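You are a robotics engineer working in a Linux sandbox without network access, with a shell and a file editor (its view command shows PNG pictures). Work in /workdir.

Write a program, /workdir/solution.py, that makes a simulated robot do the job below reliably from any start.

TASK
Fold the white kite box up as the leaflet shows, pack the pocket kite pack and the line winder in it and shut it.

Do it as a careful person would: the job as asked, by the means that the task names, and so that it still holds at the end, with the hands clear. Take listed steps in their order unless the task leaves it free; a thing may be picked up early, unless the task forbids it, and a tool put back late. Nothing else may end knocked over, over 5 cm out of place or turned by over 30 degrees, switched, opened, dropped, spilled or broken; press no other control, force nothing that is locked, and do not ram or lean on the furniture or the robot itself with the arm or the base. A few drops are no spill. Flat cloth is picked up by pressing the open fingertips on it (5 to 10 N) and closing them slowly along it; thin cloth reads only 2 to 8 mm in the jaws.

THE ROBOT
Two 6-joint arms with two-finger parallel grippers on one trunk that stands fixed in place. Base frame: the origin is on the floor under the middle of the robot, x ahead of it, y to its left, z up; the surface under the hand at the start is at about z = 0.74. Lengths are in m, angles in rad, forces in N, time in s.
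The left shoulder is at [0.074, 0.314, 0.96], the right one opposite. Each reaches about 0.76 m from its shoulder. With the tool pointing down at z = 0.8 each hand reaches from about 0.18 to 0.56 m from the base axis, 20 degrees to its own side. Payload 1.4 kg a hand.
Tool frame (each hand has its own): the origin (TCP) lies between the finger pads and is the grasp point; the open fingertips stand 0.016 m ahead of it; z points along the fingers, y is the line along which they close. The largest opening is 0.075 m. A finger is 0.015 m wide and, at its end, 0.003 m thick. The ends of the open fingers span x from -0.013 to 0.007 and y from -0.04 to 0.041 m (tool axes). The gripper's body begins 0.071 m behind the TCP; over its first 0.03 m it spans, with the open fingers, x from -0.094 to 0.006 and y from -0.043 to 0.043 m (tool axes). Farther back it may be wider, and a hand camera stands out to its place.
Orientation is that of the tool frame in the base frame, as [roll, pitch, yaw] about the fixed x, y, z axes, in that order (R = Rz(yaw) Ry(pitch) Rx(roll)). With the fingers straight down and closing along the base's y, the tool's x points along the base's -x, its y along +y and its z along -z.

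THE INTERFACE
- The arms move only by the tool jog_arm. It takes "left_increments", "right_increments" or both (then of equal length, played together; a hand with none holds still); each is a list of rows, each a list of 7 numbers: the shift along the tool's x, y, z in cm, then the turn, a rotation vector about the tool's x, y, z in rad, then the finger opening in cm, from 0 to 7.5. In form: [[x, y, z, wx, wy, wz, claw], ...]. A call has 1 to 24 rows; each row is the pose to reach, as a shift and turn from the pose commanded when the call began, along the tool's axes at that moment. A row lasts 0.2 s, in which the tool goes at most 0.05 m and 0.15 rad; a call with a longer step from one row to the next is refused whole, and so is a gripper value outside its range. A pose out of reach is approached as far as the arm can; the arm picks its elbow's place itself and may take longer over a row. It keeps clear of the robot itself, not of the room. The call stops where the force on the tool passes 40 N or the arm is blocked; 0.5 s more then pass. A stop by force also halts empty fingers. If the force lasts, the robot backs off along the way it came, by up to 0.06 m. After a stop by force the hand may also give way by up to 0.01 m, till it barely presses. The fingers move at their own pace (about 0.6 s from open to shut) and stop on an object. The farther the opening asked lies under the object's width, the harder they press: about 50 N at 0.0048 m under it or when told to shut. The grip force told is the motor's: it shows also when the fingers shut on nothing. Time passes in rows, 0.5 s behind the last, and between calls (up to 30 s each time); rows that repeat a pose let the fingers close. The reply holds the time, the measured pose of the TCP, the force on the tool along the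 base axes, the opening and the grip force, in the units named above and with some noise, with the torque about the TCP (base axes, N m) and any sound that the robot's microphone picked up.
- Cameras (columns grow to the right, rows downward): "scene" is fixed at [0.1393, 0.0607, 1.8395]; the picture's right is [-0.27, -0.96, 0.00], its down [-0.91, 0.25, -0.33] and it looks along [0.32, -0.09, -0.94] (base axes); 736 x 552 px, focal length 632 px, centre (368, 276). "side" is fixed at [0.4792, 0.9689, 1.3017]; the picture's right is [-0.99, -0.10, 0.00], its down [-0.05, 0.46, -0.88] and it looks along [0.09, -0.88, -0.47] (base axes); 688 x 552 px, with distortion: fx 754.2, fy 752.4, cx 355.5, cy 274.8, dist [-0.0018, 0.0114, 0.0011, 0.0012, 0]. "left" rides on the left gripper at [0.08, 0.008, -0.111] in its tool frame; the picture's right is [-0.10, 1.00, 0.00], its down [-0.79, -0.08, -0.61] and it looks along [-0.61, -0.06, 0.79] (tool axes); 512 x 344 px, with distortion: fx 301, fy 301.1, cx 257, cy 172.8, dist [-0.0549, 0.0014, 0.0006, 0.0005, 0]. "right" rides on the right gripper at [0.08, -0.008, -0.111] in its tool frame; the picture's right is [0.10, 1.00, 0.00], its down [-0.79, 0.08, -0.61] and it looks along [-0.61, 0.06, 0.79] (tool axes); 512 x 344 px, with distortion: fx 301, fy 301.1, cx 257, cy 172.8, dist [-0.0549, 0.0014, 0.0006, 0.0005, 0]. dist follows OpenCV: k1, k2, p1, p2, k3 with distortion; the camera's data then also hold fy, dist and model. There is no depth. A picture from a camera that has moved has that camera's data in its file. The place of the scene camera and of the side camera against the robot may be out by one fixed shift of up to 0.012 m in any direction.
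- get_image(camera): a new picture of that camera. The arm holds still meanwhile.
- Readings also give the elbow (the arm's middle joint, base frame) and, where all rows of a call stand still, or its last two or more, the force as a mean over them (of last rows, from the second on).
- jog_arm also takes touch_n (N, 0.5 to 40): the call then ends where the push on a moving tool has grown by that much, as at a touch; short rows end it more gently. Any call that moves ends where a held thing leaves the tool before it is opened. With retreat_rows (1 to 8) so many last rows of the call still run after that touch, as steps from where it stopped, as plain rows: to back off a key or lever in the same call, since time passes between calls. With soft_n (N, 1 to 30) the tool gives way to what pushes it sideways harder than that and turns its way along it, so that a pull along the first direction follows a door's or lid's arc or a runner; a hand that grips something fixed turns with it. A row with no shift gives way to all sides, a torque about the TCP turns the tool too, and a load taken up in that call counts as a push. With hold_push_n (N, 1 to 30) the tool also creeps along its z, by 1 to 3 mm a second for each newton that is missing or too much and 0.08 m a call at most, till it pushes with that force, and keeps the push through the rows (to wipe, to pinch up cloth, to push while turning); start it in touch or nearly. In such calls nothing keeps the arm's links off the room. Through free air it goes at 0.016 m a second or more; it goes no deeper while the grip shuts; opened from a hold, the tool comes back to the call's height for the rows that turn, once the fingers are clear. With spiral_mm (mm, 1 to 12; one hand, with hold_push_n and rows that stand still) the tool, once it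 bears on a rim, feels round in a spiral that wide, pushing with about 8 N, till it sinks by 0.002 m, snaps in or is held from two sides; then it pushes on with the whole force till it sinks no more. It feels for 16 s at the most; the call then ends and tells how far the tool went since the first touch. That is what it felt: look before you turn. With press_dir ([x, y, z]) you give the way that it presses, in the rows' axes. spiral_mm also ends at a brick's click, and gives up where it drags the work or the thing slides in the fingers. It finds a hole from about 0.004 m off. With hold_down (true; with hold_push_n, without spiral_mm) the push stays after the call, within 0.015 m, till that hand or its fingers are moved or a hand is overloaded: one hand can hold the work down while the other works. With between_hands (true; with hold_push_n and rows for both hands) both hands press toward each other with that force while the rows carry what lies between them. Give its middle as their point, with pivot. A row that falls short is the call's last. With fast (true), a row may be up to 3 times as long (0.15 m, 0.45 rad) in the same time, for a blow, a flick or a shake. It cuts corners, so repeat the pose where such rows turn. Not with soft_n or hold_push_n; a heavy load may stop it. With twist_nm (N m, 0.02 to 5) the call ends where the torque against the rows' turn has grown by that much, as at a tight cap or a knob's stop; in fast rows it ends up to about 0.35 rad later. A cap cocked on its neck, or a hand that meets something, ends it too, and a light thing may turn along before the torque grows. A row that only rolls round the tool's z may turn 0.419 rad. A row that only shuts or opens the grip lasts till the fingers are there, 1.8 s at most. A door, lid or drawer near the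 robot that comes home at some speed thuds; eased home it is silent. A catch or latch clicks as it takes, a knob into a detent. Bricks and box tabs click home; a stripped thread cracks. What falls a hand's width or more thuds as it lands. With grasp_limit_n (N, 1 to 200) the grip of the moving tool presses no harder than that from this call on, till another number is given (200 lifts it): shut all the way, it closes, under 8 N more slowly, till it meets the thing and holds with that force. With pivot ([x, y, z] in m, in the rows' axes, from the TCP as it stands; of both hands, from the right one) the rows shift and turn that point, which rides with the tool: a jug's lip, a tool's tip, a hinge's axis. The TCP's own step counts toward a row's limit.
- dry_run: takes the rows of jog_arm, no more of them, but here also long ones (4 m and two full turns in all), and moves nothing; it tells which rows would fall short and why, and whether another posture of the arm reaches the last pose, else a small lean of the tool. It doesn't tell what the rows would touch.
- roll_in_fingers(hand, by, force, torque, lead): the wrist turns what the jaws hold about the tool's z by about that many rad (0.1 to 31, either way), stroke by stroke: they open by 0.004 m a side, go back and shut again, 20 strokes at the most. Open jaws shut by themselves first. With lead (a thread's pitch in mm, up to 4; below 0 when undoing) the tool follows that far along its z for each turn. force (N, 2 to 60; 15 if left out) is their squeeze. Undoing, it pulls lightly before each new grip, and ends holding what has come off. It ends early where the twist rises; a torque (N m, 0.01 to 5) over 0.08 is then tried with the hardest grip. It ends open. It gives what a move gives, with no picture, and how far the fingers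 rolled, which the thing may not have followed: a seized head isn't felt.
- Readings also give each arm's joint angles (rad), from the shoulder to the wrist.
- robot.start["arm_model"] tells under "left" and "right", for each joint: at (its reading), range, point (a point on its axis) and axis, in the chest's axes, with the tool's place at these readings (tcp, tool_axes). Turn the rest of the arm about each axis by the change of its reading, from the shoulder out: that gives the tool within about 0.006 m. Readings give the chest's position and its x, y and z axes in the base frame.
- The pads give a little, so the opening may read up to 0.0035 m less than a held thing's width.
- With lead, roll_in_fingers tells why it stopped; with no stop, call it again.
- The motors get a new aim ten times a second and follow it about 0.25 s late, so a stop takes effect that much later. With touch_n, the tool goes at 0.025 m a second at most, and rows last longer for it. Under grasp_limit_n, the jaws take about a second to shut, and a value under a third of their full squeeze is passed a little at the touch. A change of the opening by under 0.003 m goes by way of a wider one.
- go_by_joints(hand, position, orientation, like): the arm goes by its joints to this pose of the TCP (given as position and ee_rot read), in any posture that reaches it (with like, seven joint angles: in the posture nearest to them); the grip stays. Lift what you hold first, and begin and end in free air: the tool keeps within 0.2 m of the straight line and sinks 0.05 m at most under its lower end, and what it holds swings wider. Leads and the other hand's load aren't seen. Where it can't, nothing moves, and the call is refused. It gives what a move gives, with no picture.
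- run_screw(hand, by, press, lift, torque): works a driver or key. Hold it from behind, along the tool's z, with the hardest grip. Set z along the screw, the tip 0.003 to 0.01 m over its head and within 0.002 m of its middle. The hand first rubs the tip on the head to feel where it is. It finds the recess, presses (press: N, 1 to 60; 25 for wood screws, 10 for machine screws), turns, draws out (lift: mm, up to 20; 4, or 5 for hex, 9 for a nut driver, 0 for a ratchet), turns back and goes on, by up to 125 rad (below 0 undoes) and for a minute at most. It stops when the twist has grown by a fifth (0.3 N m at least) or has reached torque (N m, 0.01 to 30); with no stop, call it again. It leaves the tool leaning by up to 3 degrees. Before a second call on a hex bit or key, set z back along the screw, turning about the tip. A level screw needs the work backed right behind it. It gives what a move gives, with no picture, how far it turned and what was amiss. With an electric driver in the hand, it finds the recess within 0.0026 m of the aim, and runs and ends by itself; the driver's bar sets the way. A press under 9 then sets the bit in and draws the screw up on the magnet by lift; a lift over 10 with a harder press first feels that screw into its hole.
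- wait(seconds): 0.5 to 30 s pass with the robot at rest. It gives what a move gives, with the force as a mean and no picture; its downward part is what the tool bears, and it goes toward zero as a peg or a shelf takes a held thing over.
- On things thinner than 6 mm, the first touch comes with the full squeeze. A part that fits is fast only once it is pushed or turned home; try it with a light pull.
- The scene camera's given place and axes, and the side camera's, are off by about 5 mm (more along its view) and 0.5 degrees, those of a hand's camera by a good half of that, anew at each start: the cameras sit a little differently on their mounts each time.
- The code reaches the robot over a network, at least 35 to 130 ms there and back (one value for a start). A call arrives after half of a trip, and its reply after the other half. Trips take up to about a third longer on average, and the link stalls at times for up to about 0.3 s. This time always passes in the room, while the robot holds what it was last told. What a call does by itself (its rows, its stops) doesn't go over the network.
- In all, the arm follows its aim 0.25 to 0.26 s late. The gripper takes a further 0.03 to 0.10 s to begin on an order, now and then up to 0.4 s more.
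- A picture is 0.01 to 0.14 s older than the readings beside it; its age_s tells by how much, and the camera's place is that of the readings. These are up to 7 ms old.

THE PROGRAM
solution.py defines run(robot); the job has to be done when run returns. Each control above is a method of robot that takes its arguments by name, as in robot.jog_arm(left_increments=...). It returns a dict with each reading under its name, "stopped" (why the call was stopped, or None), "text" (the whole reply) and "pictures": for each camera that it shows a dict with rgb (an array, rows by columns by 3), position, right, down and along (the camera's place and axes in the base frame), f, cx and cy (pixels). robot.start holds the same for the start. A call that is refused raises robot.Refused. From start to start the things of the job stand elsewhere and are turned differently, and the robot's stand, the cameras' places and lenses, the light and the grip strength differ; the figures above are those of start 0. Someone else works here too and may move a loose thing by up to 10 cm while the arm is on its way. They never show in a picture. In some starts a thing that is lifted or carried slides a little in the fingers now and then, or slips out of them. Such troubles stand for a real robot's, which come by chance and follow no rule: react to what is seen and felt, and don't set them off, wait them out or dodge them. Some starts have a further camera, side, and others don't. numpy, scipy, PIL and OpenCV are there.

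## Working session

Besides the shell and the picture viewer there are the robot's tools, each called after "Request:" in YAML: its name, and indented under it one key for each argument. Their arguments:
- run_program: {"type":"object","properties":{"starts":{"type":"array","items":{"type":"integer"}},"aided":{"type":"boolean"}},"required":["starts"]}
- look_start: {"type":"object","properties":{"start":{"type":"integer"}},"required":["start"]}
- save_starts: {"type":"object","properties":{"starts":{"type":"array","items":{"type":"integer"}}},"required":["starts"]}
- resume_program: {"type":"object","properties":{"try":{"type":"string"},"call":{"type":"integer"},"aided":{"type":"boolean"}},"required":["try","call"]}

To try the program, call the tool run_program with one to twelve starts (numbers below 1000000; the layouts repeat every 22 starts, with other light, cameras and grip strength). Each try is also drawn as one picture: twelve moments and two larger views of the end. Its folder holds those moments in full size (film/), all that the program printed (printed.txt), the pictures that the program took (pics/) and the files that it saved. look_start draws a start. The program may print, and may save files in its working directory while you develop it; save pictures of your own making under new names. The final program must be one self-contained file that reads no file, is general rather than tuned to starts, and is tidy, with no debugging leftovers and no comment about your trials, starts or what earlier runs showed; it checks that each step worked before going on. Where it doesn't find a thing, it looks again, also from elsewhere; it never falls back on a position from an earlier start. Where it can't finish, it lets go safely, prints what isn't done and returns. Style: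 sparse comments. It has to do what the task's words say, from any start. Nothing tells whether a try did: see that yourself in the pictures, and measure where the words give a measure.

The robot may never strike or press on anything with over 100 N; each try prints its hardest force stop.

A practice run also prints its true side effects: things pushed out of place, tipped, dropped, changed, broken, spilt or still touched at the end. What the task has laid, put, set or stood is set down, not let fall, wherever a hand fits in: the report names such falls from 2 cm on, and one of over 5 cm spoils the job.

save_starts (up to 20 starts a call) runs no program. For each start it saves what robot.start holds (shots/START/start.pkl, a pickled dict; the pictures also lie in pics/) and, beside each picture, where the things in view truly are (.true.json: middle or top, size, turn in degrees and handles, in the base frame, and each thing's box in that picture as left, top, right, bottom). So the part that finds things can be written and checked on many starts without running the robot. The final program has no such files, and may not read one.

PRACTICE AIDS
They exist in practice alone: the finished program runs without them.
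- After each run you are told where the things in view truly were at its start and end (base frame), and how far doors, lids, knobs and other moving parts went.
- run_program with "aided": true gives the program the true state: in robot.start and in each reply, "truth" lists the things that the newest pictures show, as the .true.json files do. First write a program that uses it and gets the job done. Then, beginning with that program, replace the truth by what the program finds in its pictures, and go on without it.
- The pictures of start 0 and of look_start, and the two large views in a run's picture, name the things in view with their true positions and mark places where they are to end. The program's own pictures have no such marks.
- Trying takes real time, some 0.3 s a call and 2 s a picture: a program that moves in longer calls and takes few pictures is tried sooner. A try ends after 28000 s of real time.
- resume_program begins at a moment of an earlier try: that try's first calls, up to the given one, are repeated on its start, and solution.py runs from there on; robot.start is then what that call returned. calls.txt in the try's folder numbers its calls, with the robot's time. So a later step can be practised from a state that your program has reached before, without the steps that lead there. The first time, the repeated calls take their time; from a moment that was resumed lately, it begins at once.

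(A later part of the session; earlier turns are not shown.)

```bash
cd /workdir && cat dev/a_geo.py dev/b_model.py dev/d_robot.py
```

```text
import re
from contextlib import suppress
from itertools import product

import cv2
import numpy as np
from scipy.optimize import least_squares
from scipy.spatial.transform import Rotation

# Lengths are in mm. Box frame: u along the box, v toward the lid, z up from the table.
HANDS = ("left", "right")
SIDE = {"left": 1, "right": -1}
EX, EY, EZ = np.eye(3)


def vec(*a):
    return np.array(a, float)


def unit(v):
    v = np.asarray(v, float)
    return v / np.linalg.norm(v)


def wrap(a):
    return (a + 180.0) % 360.0 - 180.0


def sind(a):
    return np.sin(np.radians(a))


def cosd(a):
    return np.cos(np.radians(a))


def heading(v):
    return np.degrees(np.arctan2(v[1], v[0]))


def rotvec(v):
    return cv2.Rodrigues(np.asarray(v, float))[0]


def turn(axis, degrees):
    return rotvec(np.asarray(axis, float) * np.radians(degrees))


def log_rot(R):
    return cv2.Rodrigues(np.ascontiguousarray(R))[0][:, 0] if np.trace(R) < 2.99 else vec(R[2, 1] - R[1, 2], R[0, 2] - R[2, 0], R[1, 0] - R[0, 1]) / 2


def pose(R=None, p=(0, 0, 0)):
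    T = np.eye(4)
    if R is not None:
        T[:3, :3] = R
    T[:3, 3] = p
    return T


def inverse(T):
    return pose(T[:3, :3].T, -T[:3, :3].T @ T[:3, 3])


def apply(T, points):
    return np.asarray(points, float) @ T[:3, :3].T + T[:3, 3]


def about(point, axis, degrees):
    R = turn(axis, degrees)
    return pose(R, point - R @ point)


def blend(A, B, s):
    R = A[:3, :3] @ rotvec(s * log_rot(A[:3, :3].T @ B[:3, :3]))
    return pose(R, A[:3, 3] + s * (B[:3, 3] - A[:3, 3]))


def frame(z, x):
    z = unit(z)
    x = np.asarray(x, float)
    x = unit(x - z * (x @ z))
    return np.column_stack([x, np.cross(z, x), z])


class Kinematics:
    """Forward and inverse kinematics of one arm, from robot.start["arm_model"]."""
    JOINTS = [0, 1, 3, 4, 5, 6]

    def __init__(self, start, hand):
        model = start["arm_model"][hand]
        chest = 1000 * np.array(start["chest position"])
        self.side = SIDE[hand]
        self.range = np.array(model["range"])[self.JOINTS]
        self.points, self.axes = [], []
        T = np.eye(4)
        for j in self.JOINTS:
            point, axis = 1000 * np.array(model["point"][j]) + chest, unit(model["axis"][j])
            self.points.append(apply(T, point))
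            self.axes.append(np.round(T[:3, :3] @ axis))
            T = T @ about(point, axis, -np.degrees(model["at"][j]))
        home = T @ pose(np.array(model["tool_axes"]).T, 1000 * np.array(model["tcp"]) + chest)
        self.home = pose(np.round(home[:3, :3]), home[:3, 3])
        self.wrist = vec(self.points[5][0], self.points[4][1], self.points[4][2])
        self.wrist_in_tool = apply(inverse(self.home), self.wrist)

    def links(self, q):
        T, out = np.eye(4), []
        for point, axis, angle in zip(self.points, self.axes, q):
            T = T @ about(point, axis, np.degrees(angle))
            out.append(T)
        return out

    def tool(self, q):
        return self.links(q)[-1] @ self.home

    def solve(self, T):
        """Joint angles of the elbow-up posture and their least distance to a limit (rad)."""
        base, shoulder, elbow, pitch = self.points[:4]
        w = apply(T, self.wrist_in_tool) - vec(base[0], base[1], shoulder[2])
        yaw = np.arctan2(w[1], w[0])
        R = rotvec(-yaw * EZ) @ T[:3, :3]
        q5 = np.arccos(np.clip(-self.side * R[1, 2], -1, 1))
        slope = np.arctan2(R[0, 2], R[2, 2]) % (2 * np.pi)
        rest = (rotvec(slope * EY) @ rotvec(q5 * self.axes[4])).T @ R @ self.home[:3, :3].T
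        q6 = np.arctan2(rest[0, 2], rest[0, 0])
        upper, fore, last = elbow - shoulder, pitch - elbow, self.wrist[2] - pitch[2]
        r = np.hypot(w[0], w[1]) - (shoulder[0] - base[0]) - last * np.sin(slope)
        h = w[2] - last * np.cos(slope)
        a, b = upper[2], np.hypot(fore[0], fore[2])
        c = (r * r + h * h - a * a - b * b) / (2 * a * b)
        bend = np.arccos(np.clip(c, -1, 1))
        q2 = np.arctan2(r, h) - np.arctan2(b * np.sin(bend), a + b * np.cos(bend))
        q3 = bend - np.arctan2(fore[0], fore[2])
        q = vec(yaw * self.axes[0][2], q2, q3, slope - q2 - q3, q5, q6)
        stretch = bend - 0.25 if c < 1 else -0.25 - (c - 1)
        return q, min(np.min(q - self.range[:, 0]), np.min(self.range[:, 1] - q), stretch)


HALF = 1.5
TABLE = 740.0


def mirrored(half):
    return half + [(-u, v) for u, v in reversed(half)]


def make_panels():
    """name: (parent, point on the crease, crease axis, outline in the flat blank)."""
    notch = [(7.8, -107.5), (11, -115.3)]
    corner = [(76, 225), (76, 254), (74, 263), (69, 271), (62, 275.3), (55, 276.5)]
    panels = {
        "base": (None, None, None, mirrored([(93.3, -56.5), (93.3, 56.5)])),
        "front": ("base", (0, -56.5), -EX, mirrored([(2, -104.4)] + notch + [(90, -115.3), (90, -56.5)])),
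        "back": ("base", (0, 56.5), EX, mirrored([(90, 56.5), (90, 115.4)])),
        "lid": ("back", (0, 115.4), EX, mirrored([(82, 115.4), (82, 225)])),
        "tuck": ("lid", (0, 225), EX, mirrored(corner)),
    }
    ear = [(90, 59.5), (138, 59.5), (141.7, 63), (141.7, 97), (116.5, 111), (90, 113.6)]
    wing = [(82, 117.2), (90, 119), (103, 127.5), (115, 141), (131.3, 165), (131.3, 200), (82, 217)]
    for s in (1, -1):
        for name, parent, u, outline in (
                ("front ear", "front", 90, [(u, -v) for u, v in ear]),
                ("back ear", "back", 90, ear),
                ("wing", "lid", 82, wing),
                ("outer", "base", 93.3, [(93.3, -57.7), (152.3, -57.7), (152.3, 57.7), (93.3, 57.7)]),
                ("top", ("outer", s), 152.3, [(152.3, -54.3), (159.1, -54.3), (159.1, 54.3), (152.3, 54.3)]),
                ("inner", ("top", s), 159.1, [(159.1, -54), (215.5, -50.5), (215.5, 50.5), (159.1, 54)])):
            panels[name, s] = (parent, (s * u, 0), -s * EY, [(s * a, b) for a, b in outline])
    return panels


PANELS = make_panels()
NAMES = list(PANELS)
OUTLINES = [np.array(PANELS[n][3], float) for n in NAMES]
SLOTS = [np.array([(s * u, t * v) for u, v in ((84, 18), (88.3, 18), (88.3, 41), (84, 41))])
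         for s in (1, -1) for t in (1, -1)]


def panel_poses(angles):
    """Pose of each panel's mid-plane in the box frame; points keep their flat (u, v, 0)."""
    out = {"base": pose(None, (0, 0, HALF))}
    for name in NAMES[1:]:
        parent, point, axis, _ = PANELS[name]
        angle = angles.get(name, 0.0)
        out[name] = out[parent] @ about(vec(*point, 0), axis, angle) if angle else out[parent]
    return out


def inside(outline, points):
    a, b = outline, np.roll(outline, -1, 0)
    x, y = points[:, :1], points[:, 1:2]
    dy = np.where(a[:, 1] == b[:, 1], 1e-9, b[:, 1] - a[:, 1])
    cross = ((a[:, 1] > y) != (b[:, 1] > y)) & (x < a[:, 0] + (y - a[:, 1]) * (b[:, 0] - a[:, 0]) / dy)
    return cross.sum(1) % 2 == 1


def make_rim(spacing=4.5):
    """Points along every panel's border: panel, place, outward normal, panel across a crease."""
    rows = []
    for i, outline in list(enumerate(OUTLINES)) + [(0, slot) for slot in SLOTS]:
        hole = outline is not OUTLINES[i]
        for a, b in zip(outline, np.roll(outline, -1, 0)):
            count = int(np.linalg.norm(b - a) / spacing)
            normal = unit([b[1] - a[1], a[0] - b[0]])
            if inside(outline, np.array([(a + b) / 2 + 0.2 * normal]))[0] != hole:
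                normal = -normal
            for k in range(count):
                p = a + (b - a) * (k + 0.5) / count
                across = [j for j, o in enumerate(OUTLINES) if j != i and inside(o, np.array([p + 0.3 * normal]))[0]]
                rows.append((i, *p, *normal, across[0] if across else -1, hole))
    rows = np.array(rows)
    flat = np.zeros((len(rows), 1))
    return (rows[:, 0].astype(int), np.hstack([rows[:, 1:3], flat]), np.hstack([rows[:, 3:5], flat]),
            rows[:, 5].astype(int), rows[:, 6] > 0)


RIM_PANEL, RIM_POINT, RIM_NORMAL, RIM_ACROSS, RIM_SLOT = make_rim()


def carried(name):
    """The panel and all that hang on it."""
    return [name] + [n for child in NAMES if PANELS[child][0] == name for n in carried(child)]


RIM_MOVED = {name: np.isin(RIM_PANEL, [NAMES.index(n) for n in carried(name)]) for name in NAMES}


def first_hit(poses, origin, points):
    """Where each ray from origin through points first meets the card (1 = at the point)."""
    reach = np.full(len(points), np.inf)
    for T, outline in zip(poses, OUTLINES):
        o, d = (origin - T[:3, 3]) @ T[:3, :3], (points - origin) @ T[:3, :3]
        t = -o[2] / np.where(np.abs(d[:, 2]) < 1e-6, 1e-6, d[:, 2])
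        at = o[:2] + t[:, None] * d[:, :2]
        near = np.flatnonzero((t > 0) & (t < reach) & (at > outline.min(0)).all(1) & (at < outline.max(0)).all(1))
        if len(outline) > 4:
            near = near[inside(outline, at[near])]
        reach[near] = t[near]
    return reach


class Box:
    """Pose of the box and the angles of its creases."""

    def __init__(self, T, angles=None):
        self.T, self.angles = T, dict(angles or {})

    def poses(self):
        return [self.T @ T for T in panel_poses(self.angles).values()]

    def angle(self, name):
        return self.angles.get(name, 0.0)

    def bent(self, changes):
        return Box(self.T, {**self.angles, **changes})

    def crease(self, name, along=0.0):
        """Frame on a crease: x along it, y outward in the parent's plane, z the parent's inner side."""
        parent, point, axis, _ = PANELS[name]
        return self.T @ panel_poses(self.angles)[parent] @ pose(frame(EZ, axis), vec(*point, 0) + along * np.abs(axis))

    def corners(self):
        return np.vstack([apply(T, np.c_[o, np.zeros(len(o))]) for T, o in zip(self.poses(), OUTLINES)])

    def distance(self, points):
        best = np.full(len(points), np.inf)
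        for T, outline in zip(self.poses(), OUTLINES):
            p = apply(inverse(T), points)
            edge = np.roll(outline, -1, 0) - outline
            d = p[:, None, :2] - outline
            d -= edge * np.clip((d * edge).sum(2) / (edge * edge).sum(1), 0, 1)[..., None]
            aside = np.where(inside(outline, p), 0, (d * d).sum(2).min(1))
            best = np.minimum(best, np.sqrt(aside + p[:, 2] ** 2) - HALF)
        return best


def cuboid(xs, ys, zs):
    return np.array([(x, y, z) for x in xs for y in ys for z in zs], float)


def gripper_hulls(width):
    """Convex parts of the gripper in the tool frame."""
    tip, knee = cuboid((-7, 8), (0, 3), (15,)), cuboid((-30, 9), (0, 7.5), (-20,))
    bulge, root = cuboid((-58, 9), (0, 24), (-57,)), cuboid((-94, 9), (0, 24), (-76,))
    hulls = [cuboid((-94, 7), (-45, 45), (-70, -100))]
    for s in (1, -1):
        for part in ((tip, knee), (knee, bulge), (bulge, root)):
            hulls.append((np.vstack(part) + vec(0, width / 2, 0)) * vec(1, s, 1))
    return hulls


STIFFNESS = vec(78, 78, 78, 12, 11, 11)
DEADBAND = np.radians([0.24, 0.7, 0.42, 0.4, 0.42, 0.41])
LASH = np.radians([0.13, 0.07, 0.06, 0.03, 0.05, 0.03])
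SAG = np.radians([0, 0.05, 0.08, 0.6, 1.0, 0])
FLEX = np.radians([0.05, 0.055, 0.03, 0.3, 0.34, 0.33])
TIP = pose(None, (0, 0, 15))
TRUNK = about(vec(60, 0, 919), EY, -0.95)


class Trouble(Exception):
    pass


class Step:
    """Pose of the point between the fingertips, opening, and the force that the hand is to exert there."""

    def __init__(self, T, opening=None, force=(0, 0, 0), torque=(0, 0, 0)):
        self.T, self.opening, self.wrench = T, opening, np.r_[force, torque].astype(float)

    def toward(self, other, s):
        wrench = self.wrench + s * (other.wrench - self.wrench)
        return Step(blend(self.T, other.T, s), other.opening, wrench[:3], wrench[3:])


class Arm:
    """One soft arm: turns wanted poses and forces into commands, and readings into true poses."""

    def __init__(self, start, hand):
        self.hand, self.side = hand, SIDE[hand]
        self.kin = Kinematics(start, hand)
        self.offsets, self.lead = np.zeros(6), np.zeros(6)
        self.trunk, self.shift = TRUNK, np.zeros(3)
        self.read(start)
        self.adopt()

    def read(self, reply):
        R = Rotation.from_euler("xyz", reply[self.hand + "_ee_rot"]).as_matrix()
        self.reading = pose(R, 1000 * np.array(reply[self.hand + "_position"]))
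        self.joints = self.kin.solve(self.reading)[0]
        self.width = 1000 * reply[self.hand + "_width"]
        self.posture = list(reply[self.hand + "_joint angles"])

    def adopt(self):
        """After a stop the commanded pose is known only roughly."""
        self.command, self.wanted, self.lost = self.reading, self.joints, True
        self.aim = Step(self.pose, self.width)

    def jacobian(self, q):
        links = self.kin.links(q)
        tip = (links[-1] @ self.kin.home @ TIP)[:3, 3]
        axes = np.array([T[:3, :3] @ a for T, a in zip(links, self.kin.axes)])
        points = np.array([apply(T, p) for T, p in zip(links, self.kin.points)])
        return np.hstack([np.cross(axes, tip - points) / 1000, axes]).T

    def sag(self, q):
        kin, links = self.kin, self.kin.links(q)
        masses = ((1, 1.47, (kin.points[1] + kin.points[2]) / 2), (2, 0.98, (kin.points[2] + kin.points[3]) / 2),
                  (3, 0.47, kin.wrist - vec(20, 0, 20)), (4, 0.4, kin.wrist), (5, 0.7, apply(kin.home, (-40, 0, -90))))
        torque = np.zeros(6)
        for j in range(1, 5):
            moment = sum(m * (apply(links[i], c) - apply(links[j], kin.points[j])) for i, m, c in masses if i >= j)
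            axis = links[j][:3, :3] @ kin.axes[j]
            torque[j] = 0.00981 * (axis[1] * moment[0] - axis[0] * moment[1])
        return SAG * torque

    @property
    def load(self):
        """Joint torques beyond friction."""
        lag = self.kin.solve(self.command)[0] - self.joints
        return STIFFNESS * (lag - np.clip(lag, -DEADBAND, DEADBAND))

    @property
    def force(self):
        return np.linalg.lstsq(self.jacobian(self.joints)[:3].T, self.load, rcond=None)[0]

    @property
    def pose(self):
        return self.tool_at(self.bent(self.joints)) @ TIP

    def bent(self, q):
        return q + self.sag(q) - FLEX * self.load - LASH * self.lead / DEADBAND

    def tool_at(self, q):
        return pose(None, self.shift) @ self.trunk @ self.kin.tool(q + self.offsets)

    def joints_for(self, T):
        q = self.kin.solve(inverse(self.trunk) @ pose(None, -self.shift) @ T @ inverse(TIP))[0]
        return q - self.offsets - self.sag(q)

    def margin(self, T):
        true = self.kin.solve(T @ inverse(TIP))[1]
        return true if true < -0.05 else self.kin.solve(self.kin.tool(self.joints_for(T)))[1]

    def command_for(self, step):
        """Call in the order of the path: the command leads each joint by its friction."""
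        q = self.joints_for(step.T)
        self.lead = np.clip(self.lead + 3 * (q - self.wanted), -DEADBAND, DEADBAND)
        self.wanted = q
        return self.kin.tool(q + self.lead * (1 + LASH / DEADBAND) + (self.jacobian(q).T @ step.wrench) * (1 / STIFFNESS + FLEX))


class Rig:
    """Moves the hands along true poses."""

    def __init__(self, robot):
        self.robot = robot
        self.arms = {hand: Arm(robot.start, hand) for hand in HANDS}
        self.clicks = 0

    def note(self, reply):
        for arm in self.arms.values():
            arm.read(reply)
        self.reply = reply
        self.clicks += reply["text"].count("click")
        return reply

    def recover(self, moving):
        """A stop takes back the commands of both hands; one that was holding something down presses again."""
        stopped = self.reply["stopped"]
        holding = {arm: [arm.aim] for arm in self.arms.values() if stopped and arm not in moving and arm.aim.wrench.any()}
        for arm in self.arms.values():
            if stopped or arm in moving:
                arm.adopt()
        if holding:
            self.move(holding, 28)

    def pin_command(self, arm):
        """A tiny move to an absolute pose, in free air, makes the commanded pose known again."""
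        step = Step(pose(None, 2 * EZ) @ arm.pose, arm.aim.opening)
        command = arm.command_for(step)
        angles = Rotation.from_matrix(command[:3, :3]).as_euler("xyz")
        try:
            self.note(self.robot.go_by_joints(hand=arm.hand, position=(command[:3, 3] / 1000).tolist(),
                                              orientation=angles.tolist(), like=arm.posture))
        except self.robot.Refused:
            return
        arm.command, arm.aim = command, step
        arm.lost = False
        if self.reply["stopped"]:
            self.recover([arm])

    def move(self, paths, speed=100.0, rest=0, **options):
        """paths: {arm: [Step, ...]}, played together. speed is in mm/s."""
        rows = {arm: [] for arm in paths}
        now = {arm: arm.aim for arm in paths}
        for i in range(max(len(path) for path in paths.values())):
            goal, count = {}, 1
            for arm, path in paths.items():
                a, b = now[arm], path[min(i, len(path) - 1)]
                goal[arm] = b = Step(b.T, a.opening if b.opening is None else b.opening, b.wrench[:3], b.wrench[3:])
                D = inverse(a.T) @ b.T
                travel = np.linalg.norm(D[:3, 3]) + 2 * np.linalg.norm((b.wrench - a.wrench)[:3])
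                count = max(count, travel / (0.2 * speed),
                            np.linalg.norm(log_rot(D[:3, :3])) / min(0.12, 0.04 + speed / 1000))
            count = int(np.ceil(count - 1e-3))
            for arm in paths:
                rows[arm] += [now[arm].toward(goal[arm], k / count) for k in range(1, count + 1)]
            now = goal
        for arm in paths:
            rows[arm] += rows[arm][-1:] * rest
            worst = min(arm.margin(step.T) for step in rows[arm])
            if worst < 0:
                print("out of reach", arm.hand, round(worst, 2))
        return self.play(rows, **options)

    def play(self, rows, **options):
        first, total = 0, len(next(iter(rows.values())))
        while first < total:
            call, ends = dict(options), {}
            for arm, path in rows.items():
                back, call[arm.hand + "_increments"], last = inverse(arm.command), [], np.eye(4)
                for step in path[first:first + 24]:
                    ends[arm] = (arm.command_for(step), step)
                    D = back @ ends[arm][0]
                    jump = inverse(last) @ D
                    share = min(1, 48 / (np.linalg.norm(jump[:3, 3]) + 1e-6), 0.145 / (np.linalg.norm(log_rot(jump[:3, :3])) + 1e-6))
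                    last = blend(last, D, share)
                    row = [*(last[:3, 3] / 10), *log_rot(last[:3, :3]), np.clip(step.opening, 0, 75) / 10]
                    call[arm.hand + "_increments"].append([float(x) for x in row])
                ends[arm] = (arm.command @ last, step)
            reply = self.note(self.robot.jog_arm(**call))
            for arm in rows:
                arm.command, arm.aim = ends[arm]
            if reply["stopped"] or "out of reach" in reply["text"]:
                self.recover(rows)
                row = re.search(r"stopped in row (\d+).*left the tool", reply["text"])
                if not row:
                    return False
                first += max(int(row.group(1)) - 1, 1) - 24
            first += 24
        return True
```

```bash
cd /workdir && cat dev/e_room.py dev/f_sight.py dev/x_dev.py
```

```text
PLATFORM = vec(160, 945)
BACK_OF_ROOM = 675.0
BALL = np.array([unit(v) for v in product((-1, 0, 1), repeat=3) if any(v)])


def arm_balls(arm, T, opening):
    """Balls (x, y, z, radius) that cover the hand and the forearm."""
    finger = ((0, 2, -5, 5), (-4, 3, -18, 9), (-9, 4, -34, 13), (-24, 4, -46, 13), (-10, 9, -62, 18), (-38, 9, -68, 18))
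    balls = [(x, s * (opening / 2 + y), z, r) for x, y, z, r in finger for s in (1, -1)]
    balls += [(x, y, -105, 23) for x in (-74, -44, -14) for y in (-25, 25)]
    balls += [(-44, 0, -145, 36), (-44, 0, -185, 40), (88, 0, -132, 32), (35, 0, -140, 16)]
    balls = np.array(balls, float)
    balls[:, :3] = apply(T, balls[:, :3])
    links = arm.kin.links(arm.kin.solve(T @ inverse(TIP))[0])
    elbow, pitch = (apply(links[j], arm.kin.points[j]) for j in (2, 3))
    motor = [np.r_[apply(links[3], arm.kin.wrist - offset), 34] for offset in (vec(50, 0, 0), vec(35, 0, 35))]
    return np.vstack([balls] + motor + [np.r_[pitch + s * (elbow - pitch), 42] for s in np.linspace(0, 1, 5)])


def room_clearance(balls):
    x, z, r = balls[:, 0], balls[:, 2], balls[:, 3]
    platform = np.hypot(np.maximum(x - PLATFORM[0], 0), np.maximum(z - PLATFORM[1], 0))
    leaflet = np.hypot(np.maximum(BACK_OF_ROOM - x, 0), np.maximum(z - TABLE - 280, 0))
    return (np.minimum(np.minimum(platform + 15, leaflet), z - TABLE) - r).min()


def ball_gap(a, b):
    return (np.linalg.norm(a[:, None, :3] - b[:, :3], axis=2) - a[:, 3:] - b[:, 3]).min()


def raised(T, height):
    return pose(T[:3, :3], T[:3, 3] + height * EZ)


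def backed(T, distance):
    return T @ pose(None, (0, 0, -distance))


def leaning(azimuth, elevation, flip=1):
    """Hand whose wrist lies toward this azimuth from its fingertips; with flip 1 the camera is on top."""
    out = vec(cosd(azimuth), sind(azimuth), 0)
    return frame(-out * cosd(elevation) - EZ * sind(elevation), flip * (EZ * cosd(elevation) - out * sind(elevation)))


class Pilot(Rig):
    """Takes a hand through free air, round the box, the things and the other arm."""

    def __init__(self, robot):
        super().__init__(robot)
        self.box = None
        self.things = {}

    def other(self, arm):
        return self.arms["right" if arm.side > 0 else "left"]

    def clearance(self, arm, poses, opening):
        mate = self.other(arm)
        fixed = arm_balls(mate, mate.aim.T, mate.width)
        balls = np.vstack([arm_balls(arm, T, opening) for T in poses])
        gaps = [room_clearance(balls), ball_gap(balls, fixed) - 20]
        if self.box is not None:
            gaps.append((self.box.distance(balls[:, :3]) - balls[:, 3]).min())
        for T in self.things.values():
            gaps.append(ball_gap(balls, np.array([np.r_[apply(T, (x, 0, -17)), 30] for x in (-45, -15, 15, 45)])))
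        return min(gaps)

    def joint_line(self, arm, A, B):
        a, b = (arm.kin.solve(T @ inverse(TIP))[0] for T in (A, B))
        count = int(max(np.abs(b - a).max() / 0.11, np.linalg.norm(B[:3, 3] - A[:3, 3]) / 35)) + 1
        return [arm.kin.tool(a + (b - a) * k / count) @ TIP for k in range(1, count + 1)]

    def rest_pose(self, arm):
        """Beside the box, which the hand's camera sees from there."""
        return pose(frame((0, -0.7 * arm.side, -1), (-0.2, arm.side, 0)), (385, 225 * arm.side, TABLE + 215))

    def route(self, arm, goal, opening):
        start, best = arm.aim.T, None
        rest = self.rest_pose(arm)
        need = min(18, self.clearance(arm, [start], opening) - 2, self.clearance(arm, [goal], opening) - 2)
        options = [[]] + [[raised(start, a), raised(goal, b)] for a, b in ((40, 40), (90, 0), (0, 90), (90, 90), (150, 150))]
        options += [[backed(start, a), backed(goal, b)] for a, b in ((60, 0), (0, 60), (60, 60))]
        options += [[out, rest, into] for out in (start, raised(start, 70), backed(start, 70))
                    for into in (goal, raised(goal, 70), backed(goal, 70))]
        for vias in options:
            if min([arm.margin(T) for T in vias], default=1) < 0.03:
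                continue
            ends = [start] + vias + [goal]
            path = [T for A, B in zip(ends, ends[1:]) if not np.allclose(A, B) for T in self.joint_line(arm, A, B)]
            gap = self.clearance(arm, path or [goal], opening)
            if gap >= need:
                return path
            if best is None or gap > best[0]:
                best = (gap, path)
        if best[0] < min(need, 0) - 8:
            raise Trouble(f"no free way for the {arm.hand} hand")
        return best[1]

    def travel(self, arm, goal, opening=None, speed=200.0):
        if arm.margin(goal) < 0:
            raise Trouble(f"a pose is out of the {arm.hand} hand's reach")
        grip = {} if opening is None else {"grasp_limit_n": 60}
        for _ in range(3):
            if arm.lost:
                self.pin_command(arm)
            path = self.route(arm, goal, max(opening or 0, arm.width)) or [goal]
            if not self.move({arm: [Step(T, opening) for T in path]}, speed, **grip):
                self.move({arm: [Step(raised(arm.aim.T, 15))]})
                continue
            if grip and abs(arm.width - opening) > 3:
                self.move({arm: [Step(goal, opening)]}, rest=6)
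            miss = inverse(goal) @ arm.pose
            self.probe(f"miss {np.linalg.norm(miss[:3, 3]):.1f} {np.linalg.norm(log_rot(miss[:3, :3])):.3f} {arm.hand}")
            if np.linalg.norm(miss[:3, 3]) < 12 and np.linalg.norm(log_rot(miss[:3, :3])) < 0.08:
                return
            arm.adopt()
        raise Trouble(f"the {arm.hand} hand is held up on its way")

    def park(self, *arms):
        for arm in arms or self.arms.values():
            if not np.allclose(arm.aim.T, self.rest_pose(arm)):
                self.travel(arm, self.rest_pose(arm))


class Camera:
    """Where a camera is said to be (on its tool or in the room), and how far it truly is from there."""

    def __init__(self, data, arm):
        self.arm, self.error = arm, np.zeros(6)
        self.given = View(data).T if arm is None else inverse(arm.reading) @ View(data).T
        self.spread = np.repeat((0.5, 8) if arm is None else (0.3, 3.5), 3)

    @property
    def mount(self):
        return shifted(self.given, self.error)


class Watcher(Pilot):
    """Calibrates arms and cameras on the flat blank and keeps track of the box and the things."""

    def __init__(self, robot):
        super().__init__(robot)
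        self.cameras = {name: Camera(data, self.arms.get(name)) for name, data in robot.start["pictures"].items()
                        if name in ("scene", *HANDS)}
        self.sightings, self.places, self.views = [], [], []
        self.seen, self.latched = {}, set()

    def shoot(self, name):
        camera, view = self.cameras[name], View(self.robot.get_image(camera=name)["pictures"][name])
        if camera.arm is None:
            view.joints, view.T = None, camera.mount
        else:
            view.joints = camera.arm.bent(camera.arm.kin.solve(view.T @ inverse(camera.given))[0])
            view.T = camera.arm.tool_at(view.joints) @ camera.mount
        for arm in self.arms.values():
            for hull in gripper_hulls(arm.width):
                view.hide(apply(arm.pose @ inverse(TIP), hull), 6)
            if arm is not camera.arm:
                for *middle, radius in arm_balls(arm, arm.pose, arm.width)[18:]:
                    view.hide(middle + 1.1 * radius * BALL)
        return view

    def clear_view(self):
        for arm in self.arms.values():
            self.travel(arm, pose(frame(-EZ, -EX), (230, 560 * arm.side, TABLE + 230)), 0)

    def facing(self, arm, target, azimuth, elevation, roll, distance, above=12.0):
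        """Hand pose from which the hand's camera sees the target over the fingers."""
        R = leaning(azimuth, elevation) @ turn(EZ, roll)
        return pose(R @ turn(EX, -above), target - distance * R[:, 2]) @ inverse(self.cameras[arm.hand].mount) @ TIP

    def spread_poses(self, arm, count):
        """Poses that show the blank and differ widely in their joint angles, in a handy order."""
        target = apply(self.box.T, (0, 50, 0))
        poses = [self.facing(arm, target, *c) for c in product(range(0, 360, 30), (48, 65, 85), range(0, 360, 40), (250, 330))]
        poses = [T for T in poses if arm.margin(T) > 0.2 and room_clearance(arm_balls(arm, T, 0)) > 55]
        joints = np.array([arm.joints_for(T) for T in poses])
        scaled = (joints - joints.mean(0)) / joints.std(0)
        chosen = [np.linalg.norm(scaled, axis=1).argmax()]
        while len(chosen) < count:
            chosen.append(np.linalg.norm(scaled[:, None] - scaled[chosen], axis=2).min(1).argmax())
        now = arm.joints
        while chosen:
            nearest = min(chosen, key=lambda i: np.abs(joints[i] - now).max())
            chosen.remove(nearest)
            now = joints[nearest]
            yield poses[nearest]

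    def sight(self, name):
        """Notes where a camera is as seen from the flat blank."""
        view = self.shoot(name)
        certainty = aim_camera(view, self.box)
        if certainty is not None:
            noise = np.diag(np.repeat((0.01, 0.1) if view.joints is None else (0.07, 0.35), 3) ** 2)
            weight = np.linalg.cholesky(np.linalg.inv(np.linalg.inv(certainty) + noise)).T
            self.sightings.append((name, view.joints, len(self.places) - 1, inverse(self.box.T) @ view.T, weight))
        return certainty is not None

    def calibrate(self, count):
        """Looks at the blank from many poses, then solves for the joints' and the cameras' errors."""
        for _ in range(3):
            kept = len(self.sightings)
            self.places.append(self.box.T)
            self.sight("scene")
            for arm in self.arms.values():
                home = arm.aim.T
                for T in self.spread_poses(arm, count):
                    self.travel(arm, T, 0)
                    self.sight(arm.hand)
                self.travel(arm, home)
            self.find_box()
            if np.linalg.norm(self.box.T[:3, 3] - self.places[-1][:3, 3]) < 4:
                return self.solve()
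            del self.sightings[kept:]
        raise Trouble("the flat box does not lie still")

    def solve(self):
        arms, cameras = list(self.arms.values()), list(self.cameras.values())
        spread = np.concatenate([(0.15, 0.15, 2.5, 6, 6, 1.5), np.full(12, 2.5)] + [c.spread for c in cameras]
                                + [(3, 30, 30)] * len(self.places))
        middle = pose(None, (0, 0, 919))

        def take(x):
            trunk, *parts = x[:18 + 6 * len(cameras)].reshape(-1, 6)
            for arm, part in zip(arms, parts):
                arm.offsets, arm.trunk = np.radians(part), shifted(middle, trunk) @ inverse(middle) @ TRUNK
            for camera, part in zip(cameras, parts[2:]):
                camera.error = part.copy()
            return [shifted(T, np.r_[0, 0, d, 0]) for T, d in zip(self.places, x[18 + 6 * len(cameras):].reshape(-1, 3))]

        def misses(x):
            places, out = take(x), [x / spread]
            for name, q, place, seen, weight in self.sightings:
                camera = self.cameras[name]
                E = inverse(places[place] @ seen) @ (camera.mount if q is None else camera.arm.tool_at(q) @ camera.mount)
                out.append(weight @ np.r_[np.degrees(log_rot(E[:3, :3])), E[:3, 3]])
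            return np.concatenate(out)

        self.result = least_squares(misses, np.zeros(len(spread)), loss="soft_l1", f_scale=2, x_scale=spread, ftol=1e-4)
        self.box.T = take(self.result.x)[-1]
        for arm in arms:
            arm.aim = Step(arm.pose, arm.aim.opening)

    def look(self, ranges={}, busy=()):
        """Brings the box up to date; hands that are not busy draw back to look at it."""
        free = [arm for arm in self.arms.values() if arm not in busy]
        self.park(*free)
        self.views = [self.shoot("scene")] + [self.shoot(arm.hand) for arm in free]
        self.follow(self.views, ranges)

    def follow(self, views, ranges):
        """Starts from what the last stroke should have done; failing that, from what was before, and farther afield."""
        homes, before, best = [view.T for view in views], Box(self.box.T, self.seen), (None, -1)
        for guess, span in product((self.box, before), ((24, 8), (120, 45), (220, 45))):
            for view, home in zip(views, homes):
                view.T = home
            best = max(best, track(views, guess, ranges, self.latched, *span), key=lambda found: found[1])
            if best[1] > 0.6:
                break
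        if best[1] < 0.3:
            raise Trouble("the box is not seen where it should be")
        self.box, self.share = best
        self.seen = self.box.angles

    def find_box(self):
        for _ in range(3):
            view = self.shoot("scene")
            box = find_blank(view)
            if box:
                self.box = fit([view], box, {"turn": 5, "shift": 20}, (0.01, 0.1), (8, 5, 3))[0]
                return
            self.clear_view()
        raise Trouble("the flat box is not found")

    def find(self, name):
        """Looks for a thing on the table: from above with the arms out of the way, then with the hands' cameras."""
        def views():
            yield self.shoot("scene")
            self.clear_view()
            yield self.shoot("scene")
            for arm, y in product(self.arms.values(), (200, 450)):
                self.travel(arm, pose(frame(-EZ, -EX), (330, y * arm.side, TABLE + 240)))
                yield self.shoot(arm.hand)

        for view in views():
            score, T = find_thing(view, name, vec(500, 0, TABLE + SIZES[name][2]), (240, 720), 4, range(0, 360, 8))
            if score > 0.5:
                self.things[name] = self.pin(view, name, T)[1]
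                return view
        raise Trouble(f"the {name} is not found")

    def pin(self, view, name, T, size=12, on_card=False):
        """Refines the pose of a thing that is about at T."""
        yaws = heading(T[:3, 0]) + np.arange(-12, 12.1, 1.5)
        return find_thing(view, name, T[:3, 3], (size, size), 1.5, yaws, on_card)

import pickle, os, sys, time, copy, traceback, builtins
np.set_printoptions(precision=1,suppress=True,linewidth=160)
LOGF=open('log.txt','w')
def print(*a,**k):
    builtins.print(*a,**k,file=LOGF); LOGF.flush()
NCALL=[0]; OPT={'probe':(),'override':True,'stop':None}
LONG={'front wall':'front','back wall':'back','lid':'lid','tuck flap':'tuck'}
for _s,_n in ((1,'right'),(-1,'left')):
    for _k,_v in {'front ear':'front ear','back ear':'back ear','lid wing':'wing','outer wall':'outer','wall top':'top','inner wall':'inner'}.items(): LONG[f'{_n} {_k}']=(_v,_s)
TRUE={'T':None,'angles':{},'things':{},'fresh':set(),'tilt':0}; RAW=[]
def absorb(tr):
    for x in tr or []:
        n=x['name']
        if n=='white kite box': TRUE['T']=pose(turn(EZ,x['yaw']),(x['centre'][0]*1000,x['centre'][1]*1000,740)); TRUE['tilt']=x['tilt']; TRUE['fresh'].add('T')
        elif n[15:] in LONG: TRUE['angles'][LONG[n[15:]]]=x['now']; TRUE['fresh'].add(LONG[n[15:]])
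        elif n in SIZES: TRUE['things'][n]=(1000*np.array(x['centre']),x['yaw'],x.get('tilt'))
class Counting:
    def __init__(s,r): s.r=r; s.start=r.start; s.Refused=r.Refused; absorb(r.start.get('truth'))
    def __getattr__(s,n):
        def f(**k):
            NCALL[0]+=1; r=getattr(s.r,n)(**k)
            if n=='get_image': absorb(r.get('truth')); RAW[:]=[r['pictures'][k['camera']]]
            else: TRUE['fresh']=set()
            return r
        return f
_note=Rig.note
def note(self,reply):
    ex=[l[:110] for l in reply['text'].split('\n') if l and not l.startswith(('left_','right_','time','chest','stops so','left joints','right joints'))]
    F=[f"{h[0]}{np.linalg.norm(reply[h+'_force']):.0f}" for h in HANDS if np.linalg.norm(reply[h+'_force'])>29]
    fr=sys._getframe(1)
    while fr.f_code.co_name in ('play','move','new','run','squeeze','bear'): fr=fr.f_back
    if ex or F: print('  NOTE',NCALL[0],f'{fr.f_code.co_name}:{fr.f_lineno}',*F,*ex)
    if NCALL[0]>OPT.get('cap',1e9): raise KeyboardInterrupt
    if 0: print('  NOTE',NCALL[0],sys._getframe(3).f_code.co_name,*ex)
    return _note(self,reply)
Rig.note=note
def short(n): return n if isinstance(n,str) else ''.join(w[0] for w in n[0].split())+'+-'[n[1]<0]
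LAST={}; MISS=[]
def fmt(est=None):
    A=TRUE['angles']; T=TRUE['T']
    if T is None: return f"{est.T[:2,3].round().astype(int).tolist()} {heading(est.T[:3,0]):.0f} "+' '.join(f'{short(k)}={v:.0f}' for k,v in est.angles.items() if abs(v-LAST.get(k,0))>1.4 and not LAST.update({k:v})) if est else ''
    ch=[k for k in NAMES if k in TRUE['fresh'] and (abs(A[k]-LAST.get(k,0))>1.4 or est and abs(est.angle(k)-A[k])>2.5)]; LAST.update({k:A[k] for k in ch})
    s=f"{T[:2,3].round().astype(int).tolist()} {heading(T[:3,0]):.0f}"+(f" tilt {TRUE['tilt']}" if TRUE['tilt']>1 else '')
    if est: s+=f" e{(est.T-T)[:2,3].round().astype(int).tolist()}{wrap(heading(est.T[:3,0])-heading(T[:3,0])):+.0f}"
    return s+' '+' '.join(f'{short(k)}={A[k]:.0f}'+(f'({est.angle(k)-A[k]:+.0f})' if est and abs(est.angle(k)-A[k])>1.5 else '') for k in ch)
def show(arm,B,tag=''):
    t=lambda T: (inverse(B)@T)[:3,3]
    print(tag,arm.hand[0],'tip',t(arm.pose),'aim',t(arm.aim.T),'F',B[:3,:3].T@arm.force,'w',round(arm.width,1))
def probe(self,tag):
    if isinstance(tag,Exception): print('TROUBLE',NCALL[0],repr(tag),[f'{f.name}:{f.lineno}' for f in traceback.extract_tb(tag.__traceback__)[1:]]); snap(self,('scene','side')); return
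    if tag.startswith('miss'):
        MISS.append(tuple(map(float,tag.split()[1:3])))
        if MISS[-1][0]>5 or MISS[-1][1]>0.035: print('   ',NCALL[0],tag,sys._getframe(2).f_code.co_name)
        return
    if tag.startswith('gap'): print('   ',NCALL[0],tag,'z',round(min(a.pose[2,3] for a in self.arms.values() if a.width>5)-740) if max(a.width for a in self.arms.values())>5 else ''); return
    if not tag.startswith(tuple(OPT['probe'])):
        if tag.startswith(('slid','goal')): print('   ',tag)
        return
    snap(self,('scene','side'))
    print(NCALL[0],' ',tag,fmt())
    for a in self.arms.values():
        if a.aim.T[2,3]<900: show(a,self.box.T,'     ')
Pilot.probe=probe
_shoot=Watcher.shoot
def shoot(self,name):
    v=_shoot(self,name); d=dict(RAW[0]); d['rgb']=cv2.imencode('.jpg',np.asarray(d['rgb'],np.uint8),[1,96,cv2.IMWRITE_JPEG_SAMPLING_FACTOR,cv2.IMWRITE_JPEG_SAMPLING_FACTOR_444])[1]; v.raw=(d,v.T,cv2.imencode('.png',v.free.astype('u1'))[1]); return v
Watcher.shoot=shoot
_follow=Watcher.follow; LOOKS=open('looks.pkl','wb')
def follow(self,views,ranges):
    prior=self.box; t=time.process_time()
    try: _follow(self,views,ranges)
    except Trouble as e:
        if not OPT['override']: raise
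        self.share=0
    if TRUE['T'] is not None:
        pickle.dump((NCALL[0],[v.raw for v in views],(prior.T,prior.angles),ranges,copy.deepcopy(TRUE)),LOOKS); LOOKS.flush()
    print(NCALL[0],sys._getframe(2).f_code.co_name if sys._getframe(2).f_code.co_name!='expect' else sys._getframe(3).f_code.co_name,fmt(self.box),f'F{self.box.angle("front"):.0f} B{self.box.angle("back"):.0f} q{self.share:.2f}')
    if OPT['override'] and TRUE['T'] is not None:
        bad=[k for k in TRUE['fresh'] if k!='T' and abs(self.box.angle(k)-TRUE['angles'][k])>7]
        if 'T' in TRUE['fresh'] and (np.linalg.norm((self.box.T-TRUE['T'])[:2,3])>28 or abs(wrap(heading(self.box.T[:3,0])-heading(TRUE['T'][:3,0])))>7): self.box.T=TRUE['T']; bad.append('T')
        if bad: print('  TRACKFAIL',*map(short,bad)); self.box=self.box.bent({k:TRUE['angles'][k] for k in bad if k!='T'})
Watcher.follow=follow
def after(cls,name,f):
    old=getattr(cls,name)
    def new(self,*a,**k):
        r=old(self,*a,**k); f(self,r,*a); return r
    setattr(cls,name,new)
after(Watcher,'find_box',lambda s,r:print(NCALL[0],'blank',fmt(s.box)))
after(Watcher,'solve',lambda s,r:print(NCALL[0],'cal',len(s.sightings),round(s.result.cost),fmt(s.box),s.result.x[:6]))
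def snap(s,cams):
    for c in cams:
        if c=='any': c='side' if 'side' in s.robot.start['pictures'] else 'scene'
        if c in s.robot.start['pictures']: s.robot.get_image(camera=c)
def film(s,r,paths,*a):
    fr=sys._getframe(2)
    while fr.f_code.co_name in ('play','run'): fr=fr.f_back
    if fr.f_code.co_name in OPT.get('film',()):
        n=NCALL[0]; snap(s,[next(iter(paths)).hand if c=='hand' else c for c in OPT.get('cams',('side',))]); B=inverse(s.box.T)
        print(n,f' {fr.f_code.co_name[:8]}:{fr.f_lineno}',fmt() if OPT.get('cams',1) else '',*[f"| {a.hand[0]} w{a.width:.1f} {apply(B,a.pose[:3,3]).round()} e{B[:3,:3]@(a.pose-a.aim.T)[:3,3]} F{(B[:3,:3]@a.force).round()}" for a in paths])
after(Rig,'move',film)
def tt(n): return (TRUE['things'][n][0].round().astype(int).tolist(),*TRUE['things'][n][1:]) if n in TRUE['things'] else ''
after(Watcher,'find',lambda s,r,n:print(NCALL[0],'find',n[-4:],s.things[n][:2,3].round().astype(int).tolist(),round(heading(s.things[n][:3,0])),tt(n)))
after(Packer,'take',lambda s,r,a,n:print(NCALL[0],'take',r,round(a.width,1),tt(n)))
after(Job,'pack',lambda s,r,n,*a:print('    in box',*[(apply(inverse(TRUE['T']),p).round().astype(int).tolist(),round(wrap(y-heading(TRUE['T'][:3,0]))),t) for p,y,t in TRUE['things'].values()]))
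def save(job,k):
    robot,job.robot=job.robot,None; reply,job.reply=job.reply,None; job.result=None
    def plain(o): return {n:(plain(v) if isinstance(v,(Arm,Camera,Box,Step,Kinematics)) else v) for n,v in o.__dict__.items() if n!='arm'}
    pickle.dump(dict(k=k,call=NCALL[0],start={n:v for n,v in robot.start.items() if n!='truth'} if not os.path.exists('start.pkl') else None,arms={h:{n:getattr(a,n) for n in ('offsets','trunk','lead','shift','command','wanted','reading','joints','width','lost')} for h,a in job.arms.items()},
        aims={h:(a.aim.T,a.aim.opening,a.aim.wrench) for h,a in job.arms.items()},cams={n:c.error for n,c in job.cameras.items()},box=(job.box.T,job.box.angles),things=job.things,
        extra={n:v for n,v in job.__dict__.items() if n in('sightings','places','clicks','seen','broken','latched','pushed')},true=TRUE),open(f'state{k}.pkl','wb'))
    open('start.pkl','w'); job.robot,job.reply=robot,reply
def restore(robot):
    import glob
    here=1000*np.r_[robot.start['left_position'],robot.start['right_position']]; best=None
    for f in glob.glob('/workdir/runs/*/state*.pkl'):
        if int(f.split('/')[-2].split('_')[0])<63: continue
        d=pickle.load(open(f,'rb')); gap=np.abs(here-np.r_[d['arms']['left']['reading'][:3,3],d['arms']['right']['reading'][:3,3]]).sum()
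        if best is None or gap<best[0]: best=(gap,f,d)
    gap,f,d=best; run=f.split('/')[-2]; print('restored',run,d['k'],round(gap,2)); OPT['k']=d['k']
    st=next(s for s in (pickle.load(open(f,'rb'))['start'] for f in sorted(glob.glob(f'/workdir/runs/{run}/state*.pkl'))) if s)
    robot=Counting(robot); robot.start=st; job=Job(robot); NCALL[0]=d['call']; TRUE.update(d['true'])
    for h,a in job.arms.items(): a.__dict__.update(d['arms'][h]); T,o,w=d['aims'][h]; a.aim=Step(T,o,w[:3],w[3:])
    for n,c in job.cameras.items(): c.error=d['cams'][n]
    job.box=Box(*d['box']); job.things=d['things']; job.__dict__.update(d['extra']); job.reply=None; return job
def go(job,last=99):
    first=OPT.get('k',0)
    try:
        if first>1: job.look()
        for k,(what,step) in enumerate(job.steps()):
            if first<=k<=last:
                t=job.carry_out(step,2)
                if t: raise t
                save(job,k+1); print(f'== state{k+1} at call {NCALL[0]}: {what} (cpu {time.process_time():.0f})')
        print('DONE',np.percentile(MISS,(50,90,100),axis=0).T*((1,),(100,)))
    except (Exception,KeyboardInterrupt) as e:
        print('FAILED',NCALL[0],repr(e),[f'{f.name}:{f.lineno}' for f in traceback.extract_tb(e.__traceback__)[1:]])
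        snap(job,('scene','side'))
        print('   ',fmt())
```

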